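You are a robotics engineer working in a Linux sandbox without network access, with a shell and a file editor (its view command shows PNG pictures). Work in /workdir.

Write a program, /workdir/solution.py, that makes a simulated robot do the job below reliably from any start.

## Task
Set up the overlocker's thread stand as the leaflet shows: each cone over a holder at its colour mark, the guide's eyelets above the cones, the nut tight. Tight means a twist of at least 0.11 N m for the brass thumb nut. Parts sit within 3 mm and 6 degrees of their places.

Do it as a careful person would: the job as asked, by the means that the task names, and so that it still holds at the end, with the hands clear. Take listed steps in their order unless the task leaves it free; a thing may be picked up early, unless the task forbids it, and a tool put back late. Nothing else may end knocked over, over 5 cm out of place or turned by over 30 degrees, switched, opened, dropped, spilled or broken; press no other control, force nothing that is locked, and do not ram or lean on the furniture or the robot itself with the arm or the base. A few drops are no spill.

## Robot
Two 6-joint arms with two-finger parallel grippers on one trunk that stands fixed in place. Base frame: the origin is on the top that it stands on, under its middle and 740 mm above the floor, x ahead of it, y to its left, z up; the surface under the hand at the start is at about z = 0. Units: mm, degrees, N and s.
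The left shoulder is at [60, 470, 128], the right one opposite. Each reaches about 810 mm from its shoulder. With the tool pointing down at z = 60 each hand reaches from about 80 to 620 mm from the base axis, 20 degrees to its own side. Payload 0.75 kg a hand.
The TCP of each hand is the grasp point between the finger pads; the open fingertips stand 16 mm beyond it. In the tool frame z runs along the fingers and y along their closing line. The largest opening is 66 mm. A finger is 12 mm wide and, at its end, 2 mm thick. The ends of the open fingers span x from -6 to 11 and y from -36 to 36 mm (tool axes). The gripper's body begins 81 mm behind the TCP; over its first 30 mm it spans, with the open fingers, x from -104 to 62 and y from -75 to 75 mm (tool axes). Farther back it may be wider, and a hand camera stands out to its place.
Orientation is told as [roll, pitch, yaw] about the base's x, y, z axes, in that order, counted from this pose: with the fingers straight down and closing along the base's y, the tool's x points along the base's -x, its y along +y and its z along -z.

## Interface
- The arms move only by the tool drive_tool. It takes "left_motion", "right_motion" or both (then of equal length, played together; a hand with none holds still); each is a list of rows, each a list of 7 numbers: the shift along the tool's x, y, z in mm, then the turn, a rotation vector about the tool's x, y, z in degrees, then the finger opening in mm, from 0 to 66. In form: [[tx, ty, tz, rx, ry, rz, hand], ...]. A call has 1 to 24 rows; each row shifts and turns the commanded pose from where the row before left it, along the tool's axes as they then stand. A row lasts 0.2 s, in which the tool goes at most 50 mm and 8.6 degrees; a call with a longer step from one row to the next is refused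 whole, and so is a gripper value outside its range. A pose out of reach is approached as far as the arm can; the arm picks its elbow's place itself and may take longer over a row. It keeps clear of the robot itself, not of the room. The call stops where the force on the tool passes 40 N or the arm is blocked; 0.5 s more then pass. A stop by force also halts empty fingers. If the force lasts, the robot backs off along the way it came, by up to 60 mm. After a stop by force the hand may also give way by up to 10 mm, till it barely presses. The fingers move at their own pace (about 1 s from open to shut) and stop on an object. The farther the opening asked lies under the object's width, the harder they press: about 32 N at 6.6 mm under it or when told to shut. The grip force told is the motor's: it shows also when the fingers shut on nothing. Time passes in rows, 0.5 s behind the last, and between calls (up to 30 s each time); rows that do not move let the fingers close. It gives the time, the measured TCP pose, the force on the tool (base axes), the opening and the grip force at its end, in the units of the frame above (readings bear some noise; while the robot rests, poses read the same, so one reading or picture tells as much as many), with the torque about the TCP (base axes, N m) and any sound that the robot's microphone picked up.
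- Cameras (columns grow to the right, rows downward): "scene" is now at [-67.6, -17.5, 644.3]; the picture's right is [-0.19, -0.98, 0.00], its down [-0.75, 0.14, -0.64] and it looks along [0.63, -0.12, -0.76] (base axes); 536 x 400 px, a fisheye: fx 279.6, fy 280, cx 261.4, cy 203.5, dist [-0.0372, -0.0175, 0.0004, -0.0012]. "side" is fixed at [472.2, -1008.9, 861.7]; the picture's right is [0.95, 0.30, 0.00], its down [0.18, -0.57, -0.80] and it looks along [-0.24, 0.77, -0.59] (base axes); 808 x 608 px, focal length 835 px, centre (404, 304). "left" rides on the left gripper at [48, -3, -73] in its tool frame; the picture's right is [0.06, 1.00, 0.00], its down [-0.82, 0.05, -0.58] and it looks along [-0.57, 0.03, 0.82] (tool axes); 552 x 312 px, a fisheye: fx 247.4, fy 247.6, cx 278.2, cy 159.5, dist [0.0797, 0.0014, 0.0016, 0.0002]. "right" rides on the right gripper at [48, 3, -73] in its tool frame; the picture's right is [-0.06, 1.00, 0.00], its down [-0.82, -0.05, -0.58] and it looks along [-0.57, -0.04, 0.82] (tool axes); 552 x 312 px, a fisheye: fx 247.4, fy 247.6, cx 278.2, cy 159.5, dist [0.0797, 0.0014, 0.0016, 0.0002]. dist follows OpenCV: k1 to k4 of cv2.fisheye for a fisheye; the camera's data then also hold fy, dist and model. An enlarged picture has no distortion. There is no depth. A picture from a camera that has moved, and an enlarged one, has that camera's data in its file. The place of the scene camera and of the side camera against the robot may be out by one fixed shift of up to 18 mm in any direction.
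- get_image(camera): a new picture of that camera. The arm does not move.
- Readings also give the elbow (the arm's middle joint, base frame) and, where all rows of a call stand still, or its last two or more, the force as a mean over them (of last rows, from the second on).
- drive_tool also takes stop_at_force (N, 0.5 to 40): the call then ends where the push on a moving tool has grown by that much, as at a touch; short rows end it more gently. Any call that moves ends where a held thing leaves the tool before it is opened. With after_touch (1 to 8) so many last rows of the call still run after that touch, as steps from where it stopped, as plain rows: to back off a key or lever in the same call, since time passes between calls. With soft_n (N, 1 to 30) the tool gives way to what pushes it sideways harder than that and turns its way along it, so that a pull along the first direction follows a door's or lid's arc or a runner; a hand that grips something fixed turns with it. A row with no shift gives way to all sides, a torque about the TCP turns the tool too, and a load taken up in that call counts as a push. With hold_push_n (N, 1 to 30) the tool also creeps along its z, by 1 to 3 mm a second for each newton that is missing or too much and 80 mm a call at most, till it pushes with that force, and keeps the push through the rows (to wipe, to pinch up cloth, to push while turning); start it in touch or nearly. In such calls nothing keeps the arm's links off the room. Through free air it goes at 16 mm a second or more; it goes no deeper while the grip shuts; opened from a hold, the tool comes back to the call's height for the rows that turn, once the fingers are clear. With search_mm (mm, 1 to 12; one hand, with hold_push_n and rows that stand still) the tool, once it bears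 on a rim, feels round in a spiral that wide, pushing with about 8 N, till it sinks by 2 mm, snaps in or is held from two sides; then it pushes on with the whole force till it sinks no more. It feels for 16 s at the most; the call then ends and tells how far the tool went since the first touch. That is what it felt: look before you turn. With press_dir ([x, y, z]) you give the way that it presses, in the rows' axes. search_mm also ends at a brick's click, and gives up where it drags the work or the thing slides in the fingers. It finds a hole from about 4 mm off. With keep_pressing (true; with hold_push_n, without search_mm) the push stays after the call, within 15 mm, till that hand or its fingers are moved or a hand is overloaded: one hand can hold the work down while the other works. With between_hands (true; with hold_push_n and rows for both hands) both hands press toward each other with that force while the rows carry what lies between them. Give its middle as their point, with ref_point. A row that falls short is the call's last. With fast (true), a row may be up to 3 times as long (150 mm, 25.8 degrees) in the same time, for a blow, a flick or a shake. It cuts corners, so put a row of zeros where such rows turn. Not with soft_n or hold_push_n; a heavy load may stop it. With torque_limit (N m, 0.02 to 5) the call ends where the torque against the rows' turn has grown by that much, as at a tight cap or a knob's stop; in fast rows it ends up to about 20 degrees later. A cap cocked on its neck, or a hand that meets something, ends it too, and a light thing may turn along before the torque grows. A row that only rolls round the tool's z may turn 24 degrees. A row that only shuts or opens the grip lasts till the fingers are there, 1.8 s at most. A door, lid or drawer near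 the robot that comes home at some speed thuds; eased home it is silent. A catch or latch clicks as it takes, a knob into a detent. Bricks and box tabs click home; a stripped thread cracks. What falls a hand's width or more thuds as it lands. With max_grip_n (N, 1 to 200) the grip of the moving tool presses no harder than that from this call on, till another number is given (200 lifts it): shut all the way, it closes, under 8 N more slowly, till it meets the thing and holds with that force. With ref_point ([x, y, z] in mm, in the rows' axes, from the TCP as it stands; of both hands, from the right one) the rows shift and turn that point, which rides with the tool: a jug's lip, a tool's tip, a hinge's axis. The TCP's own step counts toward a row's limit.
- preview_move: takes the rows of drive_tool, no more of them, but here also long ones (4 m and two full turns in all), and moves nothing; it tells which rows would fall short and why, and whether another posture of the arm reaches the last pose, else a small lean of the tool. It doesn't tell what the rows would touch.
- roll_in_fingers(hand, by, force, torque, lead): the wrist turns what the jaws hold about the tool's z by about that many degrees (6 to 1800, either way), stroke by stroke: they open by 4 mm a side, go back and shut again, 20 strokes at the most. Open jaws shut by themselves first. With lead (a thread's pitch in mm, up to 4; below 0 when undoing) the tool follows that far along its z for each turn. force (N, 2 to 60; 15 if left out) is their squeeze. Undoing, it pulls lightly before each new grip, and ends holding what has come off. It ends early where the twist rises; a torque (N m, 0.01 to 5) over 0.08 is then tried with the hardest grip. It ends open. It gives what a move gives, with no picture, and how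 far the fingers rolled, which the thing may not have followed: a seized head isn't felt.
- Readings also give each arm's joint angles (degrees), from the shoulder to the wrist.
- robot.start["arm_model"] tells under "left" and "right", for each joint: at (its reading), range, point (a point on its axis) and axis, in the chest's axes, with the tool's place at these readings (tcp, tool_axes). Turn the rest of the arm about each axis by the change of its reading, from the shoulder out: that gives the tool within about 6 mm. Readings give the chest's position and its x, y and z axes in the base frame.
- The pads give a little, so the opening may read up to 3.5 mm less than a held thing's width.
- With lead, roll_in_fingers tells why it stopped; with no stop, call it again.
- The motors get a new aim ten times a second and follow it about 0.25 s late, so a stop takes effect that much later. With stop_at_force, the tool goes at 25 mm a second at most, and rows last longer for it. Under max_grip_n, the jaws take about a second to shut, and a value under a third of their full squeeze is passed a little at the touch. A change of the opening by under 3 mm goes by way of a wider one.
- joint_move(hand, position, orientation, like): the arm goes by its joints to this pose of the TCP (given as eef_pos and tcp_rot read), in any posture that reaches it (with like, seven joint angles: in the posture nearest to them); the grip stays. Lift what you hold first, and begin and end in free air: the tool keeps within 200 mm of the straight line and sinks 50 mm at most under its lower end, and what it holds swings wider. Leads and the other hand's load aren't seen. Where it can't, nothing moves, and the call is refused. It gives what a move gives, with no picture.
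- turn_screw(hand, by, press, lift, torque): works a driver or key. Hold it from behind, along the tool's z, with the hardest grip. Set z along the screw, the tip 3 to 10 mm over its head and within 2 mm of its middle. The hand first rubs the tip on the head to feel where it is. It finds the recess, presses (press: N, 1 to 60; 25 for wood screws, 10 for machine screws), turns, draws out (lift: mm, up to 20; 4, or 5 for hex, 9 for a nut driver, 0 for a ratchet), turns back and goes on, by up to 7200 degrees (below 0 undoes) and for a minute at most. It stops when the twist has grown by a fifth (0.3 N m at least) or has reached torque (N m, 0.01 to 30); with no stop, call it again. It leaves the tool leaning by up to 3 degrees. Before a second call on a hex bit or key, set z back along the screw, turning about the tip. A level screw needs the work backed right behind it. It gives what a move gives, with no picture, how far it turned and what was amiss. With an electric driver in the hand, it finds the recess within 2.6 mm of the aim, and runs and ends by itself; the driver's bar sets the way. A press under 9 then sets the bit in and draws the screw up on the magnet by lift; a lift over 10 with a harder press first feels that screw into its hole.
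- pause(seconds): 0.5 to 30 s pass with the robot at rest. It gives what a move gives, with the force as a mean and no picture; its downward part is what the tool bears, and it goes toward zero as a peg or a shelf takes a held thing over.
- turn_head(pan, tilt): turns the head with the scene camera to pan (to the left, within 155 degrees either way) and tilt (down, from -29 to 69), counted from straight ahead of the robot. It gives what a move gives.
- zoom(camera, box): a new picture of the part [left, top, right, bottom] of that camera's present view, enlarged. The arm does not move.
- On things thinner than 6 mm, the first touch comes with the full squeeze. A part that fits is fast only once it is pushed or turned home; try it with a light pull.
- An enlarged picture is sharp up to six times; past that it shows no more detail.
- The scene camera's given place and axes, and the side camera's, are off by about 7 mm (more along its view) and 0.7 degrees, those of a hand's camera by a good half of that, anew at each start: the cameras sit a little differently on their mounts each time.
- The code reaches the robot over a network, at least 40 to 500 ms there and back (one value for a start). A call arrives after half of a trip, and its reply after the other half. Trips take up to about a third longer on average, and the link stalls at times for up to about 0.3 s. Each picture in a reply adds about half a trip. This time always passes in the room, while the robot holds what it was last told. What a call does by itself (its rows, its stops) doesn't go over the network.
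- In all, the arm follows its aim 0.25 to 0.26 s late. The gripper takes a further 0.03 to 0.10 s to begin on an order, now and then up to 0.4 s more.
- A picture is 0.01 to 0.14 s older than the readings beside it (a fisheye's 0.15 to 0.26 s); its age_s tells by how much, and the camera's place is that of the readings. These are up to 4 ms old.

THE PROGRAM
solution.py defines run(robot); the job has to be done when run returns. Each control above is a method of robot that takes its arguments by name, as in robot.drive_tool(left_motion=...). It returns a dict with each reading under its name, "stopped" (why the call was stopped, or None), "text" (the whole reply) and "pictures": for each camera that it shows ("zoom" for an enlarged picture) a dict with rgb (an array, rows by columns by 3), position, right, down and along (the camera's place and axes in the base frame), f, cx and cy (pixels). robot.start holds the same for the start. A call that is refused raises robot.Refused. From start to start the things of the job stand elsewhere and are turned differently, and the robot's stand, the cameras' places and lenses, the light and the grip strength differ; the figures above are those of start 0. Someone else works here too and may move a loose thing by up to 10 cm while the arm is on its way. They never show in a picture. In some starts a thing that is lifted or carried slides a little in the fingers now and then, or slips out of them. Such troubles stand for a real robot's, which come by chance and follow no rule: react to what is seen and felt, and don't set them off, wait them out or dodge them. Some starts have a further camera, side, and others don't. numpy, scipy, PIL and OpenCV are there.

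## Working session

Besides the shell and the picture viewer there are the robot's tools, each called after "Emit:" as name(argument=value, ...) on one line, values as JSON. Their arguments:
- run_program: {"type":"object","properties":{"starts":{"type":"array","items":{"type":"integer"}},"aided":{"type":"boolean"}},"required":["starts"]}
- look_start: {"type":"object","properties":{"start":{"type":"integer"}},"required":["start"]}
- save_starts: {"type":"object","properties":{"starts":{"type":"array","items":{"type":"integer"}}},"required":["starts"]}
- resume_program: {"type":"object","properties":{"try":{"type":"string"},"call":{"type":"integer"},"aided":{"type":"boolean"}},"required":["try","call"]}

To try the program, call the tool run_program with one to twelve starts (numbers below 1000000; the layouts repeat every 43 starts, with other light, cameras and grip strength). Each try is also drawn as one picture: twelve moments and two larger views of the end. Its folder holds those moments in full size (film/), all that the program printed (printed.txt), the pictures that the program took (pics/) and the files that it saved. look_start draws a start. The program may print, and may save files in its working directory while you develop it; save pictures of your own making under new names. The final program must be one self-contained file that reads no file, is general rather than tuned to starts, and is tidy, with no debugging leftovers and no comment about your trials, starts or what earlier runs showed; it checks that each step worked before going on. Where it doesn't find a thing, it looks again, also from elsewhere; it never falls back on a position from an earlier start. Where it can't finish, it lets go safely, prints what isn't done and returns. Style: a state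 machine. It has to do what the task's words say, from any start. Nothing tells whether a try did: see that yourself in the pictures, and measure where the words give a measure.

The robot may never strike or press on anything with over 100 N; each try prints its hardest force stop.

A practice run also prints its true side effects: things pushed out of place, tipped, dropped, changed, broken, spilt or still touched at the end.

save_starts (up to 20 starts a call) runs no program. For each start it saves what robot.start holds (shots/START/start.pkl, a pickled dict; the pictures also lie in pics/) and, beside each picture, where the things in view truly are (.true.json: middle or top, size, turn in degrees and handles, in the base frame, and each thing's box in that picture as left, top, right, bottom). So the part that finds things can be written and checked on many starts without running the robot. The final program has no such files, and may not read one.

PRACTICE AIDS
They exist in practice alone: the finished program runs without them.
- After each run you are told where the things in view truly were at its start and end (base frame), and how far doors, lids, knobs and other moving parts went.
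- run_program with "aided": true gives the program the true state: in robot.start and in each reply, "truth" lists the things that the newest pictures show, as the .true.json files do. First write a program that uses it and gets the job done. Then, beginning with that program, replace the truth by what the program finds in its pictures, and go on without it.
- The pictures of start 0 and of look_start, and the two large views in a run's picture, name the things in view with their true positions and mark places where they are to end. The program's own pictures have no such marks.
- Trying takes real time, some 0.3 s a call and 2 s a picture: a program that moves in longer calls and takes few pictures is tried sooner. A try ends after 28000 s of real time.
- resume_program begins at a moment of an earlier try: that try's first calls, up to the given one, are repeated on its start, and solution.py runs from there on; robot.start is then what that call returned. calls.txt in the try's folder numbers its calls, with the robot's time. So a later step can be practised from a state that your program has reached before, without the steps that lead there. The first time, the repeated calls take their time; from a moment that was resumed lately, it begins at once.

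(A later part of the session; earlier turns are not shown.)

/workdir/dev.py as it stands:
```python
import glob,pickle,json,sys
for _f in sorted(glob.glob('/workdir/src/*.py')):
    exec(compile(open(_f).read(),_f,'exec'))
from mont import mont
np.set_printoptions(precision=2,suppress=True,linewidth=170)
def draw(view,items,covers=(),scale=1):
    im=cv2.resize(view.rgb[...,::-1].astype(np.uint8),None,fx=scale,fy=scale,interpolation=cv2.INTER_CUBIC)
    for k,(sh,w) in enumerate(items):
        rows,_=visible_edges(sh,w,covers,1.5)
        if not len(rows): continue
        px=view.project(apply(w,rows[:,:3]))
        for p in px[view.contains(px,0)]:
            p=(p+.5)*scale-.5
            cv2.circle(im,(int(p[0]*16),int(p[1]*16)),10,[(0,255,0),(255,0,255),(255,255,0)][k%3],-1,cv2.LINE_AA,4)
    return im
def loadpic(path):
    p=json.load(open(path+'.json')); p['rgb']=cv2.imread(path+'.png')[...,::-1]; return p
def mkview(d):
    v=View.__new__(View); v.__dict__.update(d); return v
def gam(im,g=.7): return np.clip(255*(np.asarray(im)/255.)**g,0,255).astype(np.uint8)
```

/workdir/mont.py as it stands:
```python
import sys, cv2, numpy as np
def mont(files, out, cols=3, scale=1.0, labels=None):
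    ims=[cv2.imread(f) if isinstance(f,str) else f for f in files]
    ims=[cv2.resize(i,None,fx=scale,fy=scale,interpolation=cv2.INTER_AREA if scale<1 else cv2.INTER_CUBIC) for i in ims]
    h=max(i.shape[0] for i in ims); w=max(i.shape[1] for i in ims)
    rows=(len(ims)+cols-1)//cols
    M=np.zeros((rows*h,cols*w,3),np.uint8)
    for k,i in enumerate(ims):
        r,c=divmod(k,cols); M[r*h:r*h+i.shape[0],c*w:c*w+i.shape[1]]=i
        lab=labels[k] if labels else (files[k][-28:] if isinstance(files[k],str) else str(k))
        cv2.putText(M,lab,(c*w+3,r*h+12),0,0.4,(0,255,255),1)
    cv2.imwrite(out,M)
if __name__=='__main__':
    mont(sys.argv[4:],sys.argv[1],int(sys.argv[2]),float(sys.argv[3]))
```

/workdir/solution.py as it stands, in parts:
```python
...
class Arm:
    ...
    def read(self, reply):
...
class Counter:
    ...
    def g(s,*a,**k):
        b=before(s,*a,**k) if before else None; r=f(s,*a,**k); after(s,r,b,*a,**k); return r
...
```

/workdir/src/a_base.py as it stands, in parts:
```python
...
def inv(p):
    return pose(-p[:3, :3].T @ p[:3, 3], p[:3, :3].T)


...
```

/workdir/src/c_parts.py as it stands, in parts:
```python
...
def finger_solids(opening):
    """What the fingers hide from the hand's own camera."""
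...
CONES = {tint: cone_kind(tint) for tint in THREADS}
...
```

```bash
cd /workdir && wc -l runs/016_start1/log.txt && grep -v "^   move" runs/016_start1/log.txt | grep -v "choose\|carry\|release\| insert\| check\| align" | cut -c1-150 | tail -n +14
```

```text
361 runs/016_start1/log.txt
   fingers True [-7.38  3.41 -4.48  0.09 -0.21  0.24]
   stand True [-2.26 -1.28 -0.37 -0.08  0.17  0.09]
   stand True [ 0.26  1.2   0.93  0.16 -0.07 -0.12]
   stand True [-0.82  2.11 -0.37 -0.02 -0.07  0.16]
   fingers True [-1.91 -2.56  0.47  0.05  0.01  0.1 ]
   stand True [ 0.07 -0.01 -0.39 -0.44 -1.45 -3.07]
   fingers True [-1.93 -2.46  0.45  0.16  0.02  0.16]
   stand False [0. 0. 0. 0. 0. 0.]
   stand True [ 0.24 -0.24  0.75  0.14  0.08  0.21]
   stand True [ 0.18 -2.32  0.1  -0.05  0.12 -0.21]
   stand True [-0.14 -0.57 -0.11  0.07 -0.02  0.02]
#59 t102 r124 fetch holder left lean 30 turn -74 from [317. 269.   0.] to [ 294. -120.   16.] 
   find#62 sHOLDER 0.98 n184 [-0.71  0.74 -0.39  0.15 -0.19 -0.44]
   creep True calls 2 [ 2.19 -2.83  7.79] -> [ 0.52 -0.44  2.26]
   lower 2.3 [315.1 271.9  24.4] F [-3.1  4.   3.9] g 66.0
   find#71 sHOLDER 0.99 n173 [-0.21  0.37 -0.33  0.36  0.05  0.04]
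   stand True [-0.2   0.85  1.35 -0.04  0.16  0.09]
   creep True calls 5 [ 1.67 -0.21  5.14] -> [ 0.2  -0.    0.67]
   lower 7.7 [ 0.8  -0.58 69.82  0.67  0.27 -0.23] F [-4.6  8.7  1.5] g 45.0
   lower 10.8 [ 0.68 -1.85 15.65 -0.26 -0.1  -0.11] F [-1.6  3.4 10.1] g 45.0
   find#88 sHOLDER 0.99 n122 [ 0.57 -0.99 -0.87  0.06 -0.2   0.01]
#88 t156 r188 survey
#93 t165 r198 fetch holder left lean 10 turn -102 from [196. 220.   0.] to [294. -42.  16.] 
   find#96 sHOLDER 0.99 n189 [-2.66 -0.38 -0.87 -0.04 -0.17 -0.01]
   creep True calls 1 [ 0.89 -4.33  8.02] -> [ 0.01 -1.25  2.38]
   lower 2.4 [194.9 216.1  25.4] F [-0.1 -2.6  6.8] g 66.0
   find#104 sHOLDER 0.89 n152 [ 0.14  1.04 -0.15 -0.16 -0.16 -0.  ]
   stand True [ 0.94 -0.44 -1.14  0.08 -0.12 -0.04]
   creep True calls 2 [-0.88 -1.48  6.02] -> [0.12 0.02 1.84]
   lower 8.8 [ 0.59  0.1  71.98  0.76  0.42 -0.32] F [-3.3  4.6  3.3] g 42.3
   lower 13.4 [-0.13 -1.05 15.84 -0.46 -0.92  0.65] F [-6.3 11.6  6.3] g 42.0
   find#118 sHOLDER 0.95 n126 [-1.06  0.    0.55  0.15  0.02  0.  ]
#118 t215 r249 survey
#123 t224 r259 fetch holder left lean 0 turn -81 from [236. 369.   0.] to [293.  36.  16.] 
   find#126 sHOLDER 0.99 n190 [-2.    1.16 -0.43  0.03 -0.07  0.76]
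   creep True calls 3 [ 1.91 -5.45  9.83] -> [ 0.77 -0.03  1.58]
   lower 1.6 [237.4 367.   24.4] F [ 1.3 -1.8  6.7] g 66.0
   find#136 sHOLDER 0.94 n169 [ 0.13  0.21  0.    0.18 -0.12  0.01]
   stand True [ 0.99  0.18  1.22 -0.08 -0.06 -0.02]
   creep True calls 4 [7.11 3.39 4.41] -> [-0.06  0.11  2.89]
   lower 9.9 [ 0.42  0.71 72.53  0.54 -1.84  0.84] F [-5.1  9.8  3.3] g 45.0
   stir 2 [ 1.06 -0.11 69.8   0.86 -1.87  0.83] F [ 2.1 -5.1  6.9]
   lower 10.6 [-0.18 -1.06 15.38  0.08  0.98 -0.16] F [-6.9 12.7  8.9] g 45.0
   find#153 sHOLDER 0.97 n139 [ 0.34 -0.83 -0.91 -0.08 -0.03  0.25]
#153 t282 r327 survey
#157 t289 r336 fetch holder left lean 0 turn -136 from [ 96. 257.   0.] to [293. 114.  16.] 
   find#160 sHOLDER 1.00 n190 [-1.89 -0.86 -0.93 -0.04  0.04  0.  ]
   creep True calls 3 [ 4.99 -5.64  9.37] -> [-0.17 -0.17  0.43]
   lower 0.4 [ 96.3 251.8  23.4] F [ 0.  -0.6  6.5] g 66.0
   find#170 sHOLDER 0.99 n169 [-0.16 -0.36 -0.59 -0.1  -0.01 -0.03]
   stand True [ 0.7  -0.5   0.42 -0.03  0.    0.04]
   creep True calls 9 [-4.33 -4.04  5.9 ] -> [ 0.29 -0.2   0.41]
   lower 7.4 [ 0.4  -0.3  71.23  1.8   1.37  0.55] F [-1.2  2.5  4.8] g 44.7
   lower 10.9 [ 0.34 -1.73 14.9  -0.94 -1.25  0.78] F [-6.2  2.9 12. ] g 44.7
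   find#191 sHOLDER 0.95 n134 [-0.77 -1.48 -1.61 -0.01  0.1  -1.16]
#191 t351 r396 survey
#195 t358 r404 fetch yellow cone right lean 30 turn 54 from [ 455. -285.    0.] to [293. 114.  16.] 
   find#198 scyellow 1.00 n249 [-1.13  0.31 -0.3   0.12  0.19 -1.13]
   creep True calls 2 [ 2.09 -1.    8.37] -> [0.46 0.35 2.02]
   lower 2.0 [ 452.8 -284.7   95. ] F [-3.9 -3.2  4.7] g 66.0
   find#208 scyellow 0.89 n210 [0.22 0.6  0.74 0.16 0.14 1.24]
   stand False [0. 0. 0. 0. 0. 0.]
   creep True calls 9 [-1.91 -0.2   2.08] -> [-0.29 -0.29  0.06]
   lower 7.1 [-1.34  0.32 68.09 -0.34  0.23  0.17] F [-0.1  1.   2.9] g 42.6
   lower 10.9 [ 2.02  1.25 15.15  0.32 -0.25  0.11] F [-1.7 -2.7  6.7] g 42.6
   find#229 scyellow 0.99 n234 [ 1.82  0.99 -0.94 -0.04 -0.12 -1.03]
#229 t418 r469 survey
#234 t426 r479 fetch teal cone right lean 10 turn 109 from [ 167. -195.    0.] to [293.  36.  16.] 
   find#237 scteal 0.98 n321 [-0.38 -0.69 -0.53 -0.05 -0.1  -1.02]
   creep True calls 3 [ 1.5   0.67 10.04] -> [-0.19 -0.24  3.08]
   lower 3.1 [ 166.8 -194.3   94.3] F [0.6 0.9 7.7] g 65.7
   find#247 scteal 0.92 n273 [ 0.06  0.95  0.15  0.41 -0.12  1.15]
   stand False [0. 0. 0. 0. 0. 0.]
   creep True calls 11 [-0.57  0.7   5.8 ] -> [0.28 0.55 2.99]
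   lower 10.0 [-0.38 -1.62 68.34 -0.71 -0.09 -0.18] F [-10.6 -22.3  -8.4] g 43.8
   lower 8.6 [-0.9  -1.16 15.28 -0.11  0.    0.28] F [ 1.4  0.  13. ] g 43.8
   find#270 scteal 0.98 n283 [-1.28 -0.98 -0.43  0.08 -0.07 -0.96]
#270 t489 r545 survey
#274 t496 r554 fetch black cone right lean 0 turn 58 from [ 370. -373.    0.] to [294. -42.  16.] 
   find#277 scblack 1.00 n318 [-1.06  0.5  -0.29  0.28  0.17 -1.39]
   creep True calls 6 [1.52 0.68 8.11] -> [0.76 0.05 0.27]
   lower 0.3 [ 373.3 -371.4   93.8] F [-2.7 -0.5  2.6] g 65.7
   find#290 scblack 0.89 n272 [0.   0.48 0.27 0.26 0.07 1.45]
   stand False [0. 0. 0. 0. 0. 0.]
   creep True calls 4 [-0.23  0.32  6.16] -> [0.1  0.18 2.06]
   lower 9.1 [-1.11 -2.85 66.04 -1.13  0.55 -0.16] F [-11.5 -19.   -7.1] g 44.4
   lower 8.4 [-0.24 -0.45 15.34 -0.23  0.13  0.37] F [ -5.3 -10.1   7.7] g 44.4
   find#306 scblack 0.99 n286 [ 0.02  0.26 -0.06  0.09 -0.14 -0.98]
#306 t554 r612 survey
#310 t560 r621 fetch red cone right lean 0 turn 84 from [ 264. -246.    0.] to [ 294. -120.   16.] 
   find#313 scred 0.99 n314 [-0.87 -0.15 -0.11  0.14 -0.01  0.83]
   creep True calls 2 [0.53 1.28 8.12] -> [0.04 0.3  1.14]
   lower 1.1 [ 265.5 -243.5   94.9] F [0.3 0.7 4.9] g 66.0
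   find#322 scred 0.91 n275 [-0.01  0.53 -0.79  0.18 -0.02  2.17]
   stand True [-1.11  1.14  1.2  -0.06 -0.04  0.01]
   creep True calls 1 [0.27 0.41 5.55] -> [ 0.43 -0.18  1.56]
   lower 8.6 [ 0.25 -1.18 68.65 -1.16 -0.12  0.05] F [-0.4 -1.7  2.4] g 44.7
   lower 9.6 [ 0.78  0.14 15.33 -0.25 -0.11  0.06] F [-5.8 -7.1 10.5] g 44.7
   find#335 scred 1.00 n287 [ 0.73  0.71 -0.23  0.2  -0.07 -1.13]
#335 t607 r669 survey
#339 t613 r676 fetch lower mast left lean 10 turn -90 from [435. 332.   4.] to [353.  -2.  16.] 
   find#342 sLOWER 0.92 n238 [ 3.14  1.51 -0.61 -0.27 -0.11  0.28]
   creep True calls 2 [ 1.09 -7.62  9.48] -> [-0.11  0.72  3.31]
   lower 3.3 [438.  333.5  88.9] F [-4.7  1.1  2.2] g 33.9
   find#352 sLOWER 0.93 n239 [ 0.01 -7.83  0.15 -6.41  0.    0.54]
   stand True [-1.25  0.8  -0.4   0.02 -0.01 -0.04]
   creep True calls 3 [12.6   8.37  2.79] -> [ 0.33 -0.34  2.39]
   lower 9.4 [ 0.02  0.1  30.96  2.34 -1.93  1.51] F [-14.9  22.9  -7.5] g 11.1
   lower 10.8 [-0.16 -2.36 15.28 -1.09  1.47 -1.27] F [-3.1  8.2  8.7] g 11.1
   find#367 sLOWER 0.94 n265 [-0.26 -0.58 -0.06 -0.21 -0.04 -0.25]
#367 t667 r730 survey
#370 t674 r736 fetch upper mast left lean 20 turn -90 from [435. 262.   4.] to [353.  -2. 106.] 
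   find#373 sUPPER 0.91 n195 [ 1.37  0.06 -1.98 -0.23 -0.17  0.61]
   creep True calls 3 [ 0.94 -7.65 12.86] -> [-0.2   0.28  2.92]
   lower 2.9 [435.5 263.7  63.6] F [1.9 0.6 5. ] g 33.9
   find#383 sUPPER 0.81 n175 [ 0.24 -7.19  0.72 -8.46 -0.41 -0.55]
   stand True [ 0.17  0.07 -0.05  0.01 -0.05 -0.01]
   creep True calls 10 [11.58 10.62  0.65] -> [ 0.08 -0.25  1.5 ]
   lower 8.5 [  0.54  -0.05 117.86   2.86  -1.68   2.75] F [-8.  11.4 -2.5] g 10.8
   lower 15.8 [ -3.96  -6.87 106.78  -1.47   1.7   -2.56] F [ 8.5 -7.5 14.6] g 10.8
   find#405 sUPPER 0.96 n243 [-0.19  0.04 -0.38 -0.13  0.08 -0.86]
#405 t739 r804 survey
#409 t748 r812 fetch guide right lean 20 turn 90 from [480. -17.   0.] to [353.  -2. 176.] 
   find#413 sGUIDE 0.87 n404 [ 0.55  1.31 -0.93  0.15  0.05  0.1 ]
   creep True calls 2 [ 0.05 -0.31  6.02] -> [0.87 0.88 2.21]
   lower 2.2 [480.6 -15.4  19.3] F [-1.  -2.   3.3] g 37.5
   find#422 sGUIDE 0.86 n248 [-0.32 -0.09 -0.46 -0.    0.27 -0.09]
   stand False [0. 0. 0. 0. 0. 0.]
   find#426 sUPPER 0.00 n0 [-0. -0.  0. -0. -0.  0.]
   creep False calls 12 [ 0.37 -1.83  5.55] -> [-0.1   0.45  0.8 ]
   lower 7.8 [  0.37   1.01 201.19   0.02  -0.24  -0.23] F [2.6 2.9 6.8] g 15.6
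   creep False calls 12 [-0.77 -0.19  8.34] -> [-0.58 -1.06 -0.4 ]
   lower 6.6 [ -1.01  -0.27 188.04  -0.42   0.71   0.44] F [-15.2 -18.3  -4.8] g 15.6
   stir 2 [  0.17   1.27 188.13  -0.11   0.6    0.21] F [-1.6 -1.6  6.4]
   stir 2.6 [  0.36   1.21 188.01  -0.01   0.6    0.23] F [ -9.6 -12.5  -3.4]
   stir 3.2 [ -1.15   0.29 187.93  -0.51   0.8    0.36] F [-15.  -18.8  -4.8]
   stir 3.8 [  0.88  -0.81 188.13  -0.31   0.7    0.14] F [1.5 0.6 8.2]
   stir 4.4 [  0.51   0.26 187.99  -0.11   0.79   0.19] F [ -8.4 -10.3   1.9]
   stir 5 [ -0.59   0.71 187.99  -0.22   0.8    0.48] F [1.2 1.5 8.6]
   find#463 sGUIDE 0.85 n246 [-0.03  0.1   0.17 -0.01 -0.19 -0.12]
   stand False [0. 0. 0. 0. 0. 0.]
   find#467 sUPPER 0.00 n0 [-0. -0.  0. -0. -0.  0.]
   creep True calls 6 [-0.53 -0.95  5.99] -> [-0.06 -0.43  3.2 ]
   lower 10.2 [  0.24   0.79 196.96  -0.5    0.24  -0.12] F [5.6 6.8 7.3] g 15.6
   creep True calls 1 [-1.23 -0.4   4.69] -> [-0.64 -0.26  2.71]
   lower 9.7 [  0.41   1.12 180.03  -0.6    0.59  -0.18] F [-5.9 -7.9 -1.2] g 15.6
   lower 9.9 [  1.17   2.01 174.66   0.1    0.11  -0.22] F [ 1.4 -0.1 11.4] g 15.6
   find#486 sGUIDE 0.85 n372 [ 0.27  0.87 -0.24  0.03 -0.01 -0.21]
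#486 t877 r957 survey
#489 t883 r962 fetch nut left lean 16 turn -108 from [430. 186.   0.] to [353.  -2. 190.] 
   find#492 sNUT 0.91 n162 [-1.03 -0.49 -0.99 -0.03  0.11  0.  ]
   creep True calls 3 [-2.33 -8.87 11.2 ] -> [0.91 0.02 2.68]
   lower 2.7 [429.9 188.4  18.1] F [ 3.  -2.   5.9] g 45.9
   find#502 sNUT 0.67 n64 [-0.93 -2.92 -1.76 -2.21  1.29 -0.  ]
   stand False [0. 0. 0. 0. 0. 0.]
#504 t914 r990 thread
```

View /workdir/runs/016_start1/film.png

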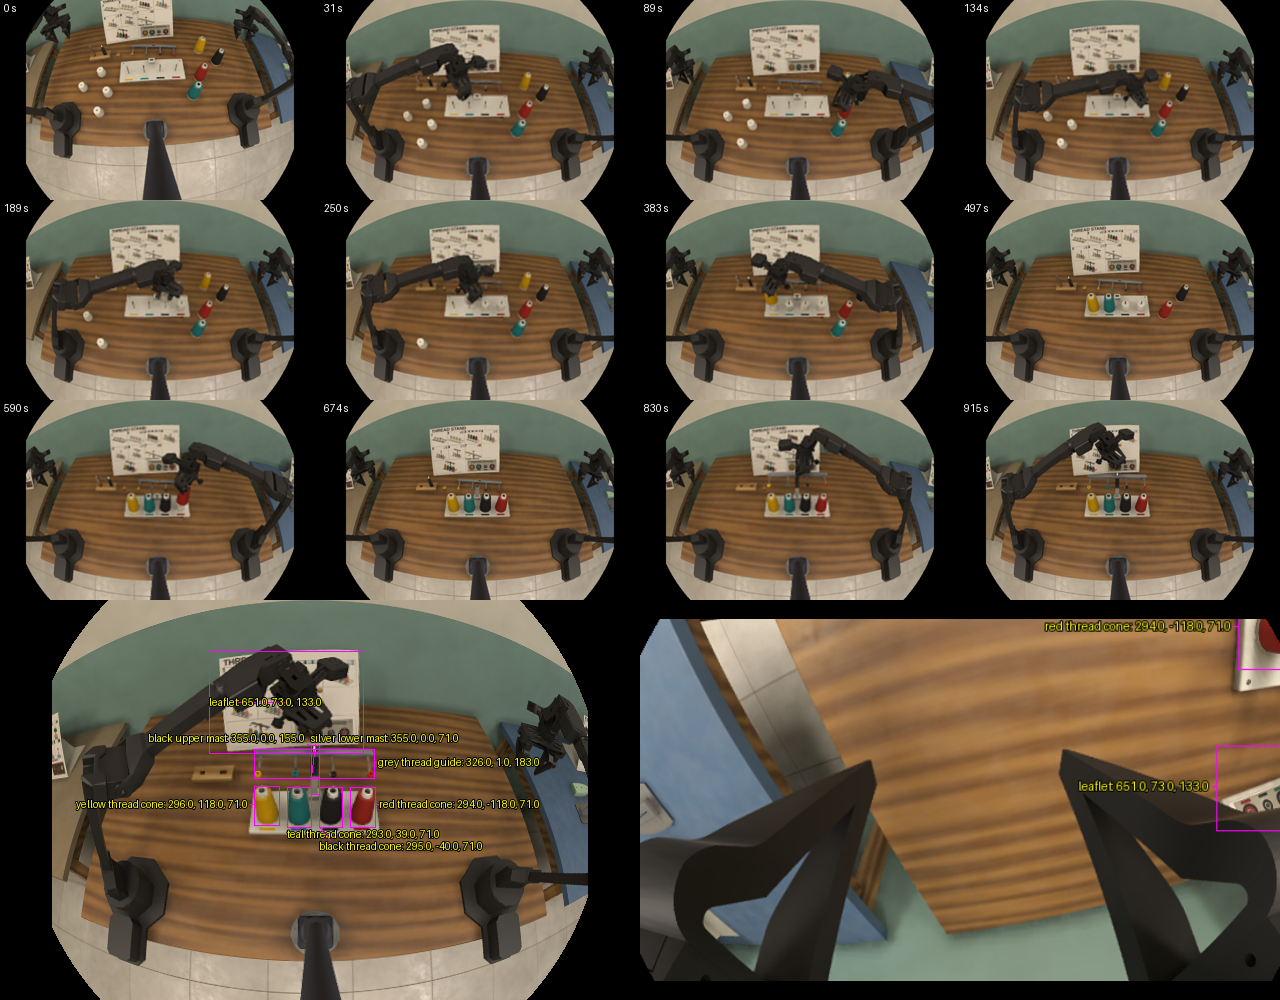

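```bash
cd /workdir && grep "move#[0-9]* l" runs/016_start1/log.txt | cut -c4-90 | awk 'NR%2==1' | head -45; python3 - <<'E'
import sys,types,pickle,glob,os
os.chdir('/tmp'); g={'__name__':'x'}
exec(open('/workdir/solution.py').read(),g)
for f in sorted(glob.glob('/workdir/runs/016_start1/ck/*.pkl'),key=lambda f:int(f.split('/')[-1][:-4]))[::4]:
    j,n=g['_load'](f,None); a=j.arms[0]
    print(f[-7:],n,'learnt',a.learnt_lag.ravel().round(1),'e',(a.q-a.aim).round(1))
E
```

```text
move#2 l 1 [295. 520. 250.] err [-0.6 -0.3  0.6] slack 205 g 66.0
move#28 l 3 [348. 118. 175.] err [0.6 0.2 0.2] slack 104 g 30.0
move#36 l 3 [234. 143. 175.] err [-0.5 -0.8  0.2] slack 239 g 30.0
move#60 l 3 [293. 288.  73.] err [ 0.1 -1.9  2. ] slack 368 g 66.0
move#68 l 1 [315. 272.  56.] err [-0.   0.9 -1.4] slack 351 g 45.0
move#74 l 1 [ 294. -118.  108.] err [ 1.6  0.  -1.9] slack 51 g 45.0
move#85 l 1 [ 291. -110.   58.] err [1.  0.3 0.4] slack 71 g 60.0
move#90 l 3 [295. 520. 250.] err [-3.3  0.9  2. ] slack 194 g 66.0
move#97 l 2 [197. 214.  32.] err [-0.7 -1.7 -0.2] slack 334 g 66.0
move#102 l 3 [294. -42. 115.] err [5.  1.9 2.4] slack 42 g 42.3
move#111 l 1 [295. -42.  42.] err [ 0.5 -0.9  3.4] slack 57 g 42.0
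move#116 l 1 [288. -39.  92.] err [-0.9 -0.3 -3.5] slack 51 g 66.0
move#124 l 3 [239. 367.  80.] err [1.  1.8 1.8] slack 340 g 66.0
move#133 l 1 [237. 367.  56.] err [ 0.7  2.8 -0.4] slack 357 g 45.0
move#139 l 1 [295.  34. 107.] err [ 6.3  3.5 -2.7] slack 80 g 45.0
move#150 l 1 [297.  33.  60.] err [3.1 0.3 1.3] slack 88 g 60.0
move#154 l 3 [295. 520. 250.] err [-2.5  5.4  2.7] slack 194 g 66.0
move#161 l 2 [ 97. 249.  32.] err [ 3.8 -1.6  1. ] slack 364 g 66.0
move#168 l 3 [294. 112. 114.] err [5.4 3.1 1.1] slack 133 g 44.7
move#184 l 1 [294. 112.  42.] err [ 1.5 -0.8  0.9] slack 154 g 44.7
move#189 l 1 [292. 108.  94.] err [-1.3 -1.  -1.9] slack 136 g 65.7
move#340 l 3 [435. 342. 153.] err [-3.3 -6.4  1.6] slack 151 g 65.7
move#348 l 1 [437. 334. 120.] err [-0.3  8.9 -2.9] slack 160 g 11.1
move#355 l 1 [354.  -4. 130.] err [ 9.3  6.2 -4.4] slack 24 g 11.1
move#364 l 1 [357.  -2. 121.] err [ 1.9  1.6 -1.4] slack 25 g 26.1
move#368 l 3 [295. 520. 250.] err [-2.4  7.9  1.1] slack 195 g 66.0
move#374 l 2 [438. 262.  71.] err [-0.3 -6.8  4.6] slack 174 g 33.9
move#381 l 3 [353.  -0. 201.] err [ 6.2  0.7 -3.8] slack 42 g 10.8
move#398 l 1 [354.  -2. 169.] err [-4.  -3.8  5.7] slack 30 g 10.8
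move#403 l 1 [356.  13. 245.] err [-7.7 -8.   1.1] slack 3 g 66.0
move#490 l 3 [429. 204.  72.] err [-3.9 -9.9  4.6] slack 151 g 66.0
move#499 l 1 [430. 189.  50.] err [ 0.7 12.1 -8.1] slack 155 g 21.9
k/9.pkl survey learnt [ 0.   0.   0.   0.1  0.   0.  -0.  -0.1  0.   0.  -0.  -0.1] e [ 0.1  0.9  0.2 -0.1  0.1 -0.1]
/93.pkl fetch learnt [ 0.2  0.2 -0.2  0.8  0.2  0.8  0.1 -0.  -0.2 -0.7  0.3 -0.7] e [0.3 0.9 0.  0.  0.1 0. ]
134.pkl align learnt [ 0.2  0.1 -0.2  2.1  0.1  1.1  0.2 -0.1 -0.2 -1.3  0.2 -1.9] e [ 0.2  0.4 -0.2 -0.   0.3  0.4]
191.pkl survey learnt [ 0.1  0.3 -0.3  2.4  0.3  2.   0.2  0.2 -0.5 -2.5  0.3 -2.2] e [ 0.   2.2  0.5 -0.3 -0.1  0.6]
234.pkl fetch learnt [ 0.1  0.3 -0.2  2.7  0.1  2.3  0.2 -0.  -0.5 -2.5  0.3 -2.2] e [ 0.4  1.   0.2 -0.2 -0.3  0.3]
288.pkl align learnt [ 0.1  0.3 -0.2  2.7  0.1  2.3  0.2 -0.  -0.5 -2.5  0.3 -2.2] e [ 0.4  1.   0.2 -0.2 -0.3  0.3]
335.pkl survey learnt [ 0.1  0.3 -0.2  2.7  0.1  2.3  0.2 -0.  -0.5 -2.5  0.3 -2.2] e [ 0.4  1.   0.2 -0.2 -0.3  0.3]
370.pkl fetch learnt [ 0.   0.6 -0.1  3.3  0.3  3.2  0.3 -0.1 -0.9 -3.1  0.2 -2.8] e [ 0.6  0.9  0.2  0.4 -0.2  0.5]
420.pkl align learnt [ 0.2  0.5 -0.2  3.9  0.3  3.8  0.4  0.1 -1.1 -3.7 -0.  -3.7] e [ 0.8  0.4  0.7  0.1 -0.3  0.6]
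500.pkl align learnt [ 0.3  0.2 -0.3  4.5  0.2  3.8  0.3  0.4 -1.2 -3.7  0.1 -4. ] e [ 0.1  3.1 -0.8  0.1  0.5  0.6]
```

```bash
cd /workdir && cat > lv.py <<'E'
from dev import *
def shape_of(n): 
    return CONES[n[2:]].shape if n.startswith('sc') else globals()[n[1:]].shape if n[0]=='s' else globals()[n]
def views(run): return pickle.load(open(f'/workdir/runs/{run}/views.pkl','rb'))
def vw(d):
    v=mkview(d['view']); v.rgb=v.rgb.astype(np.float32); v.tones=cv2.GaussianBlur(v.rgb,(0,0),.7)+24; return v
if __name__=='__main__':
    V={d['n']:d for d in views(sys.argv[1])}; ims=[]
    for a in sys.argv[2:]:
        d=V[int(a.rstrip('r'))]; v=vw(d); v.rgb=gam(v.rgb,.75).astype(np.float32)
        im=draw(v,[] if a[-1]=='r' else [(shape_of(d['name']),inv(d['cam'])@d['pose'])],[(finger_solids(d['opening']),inv(d['mount']))]); ims.append(cv2.resize(im,(500,500),interpolation=cv2.INTER_AREA))
    while len(ims)%3: ims.append(0*ims[0])
    cv2.imwrite('/workdir/v/lv.png',np.vstack([np.hstack(ims[i:i+3]) for i in range(0,len(ims),3)])); print(im.shape)
E
python3 lv.py 016_start1 373r 405r 422 486 492r 502
```

```text
(552, 552, 3)
```

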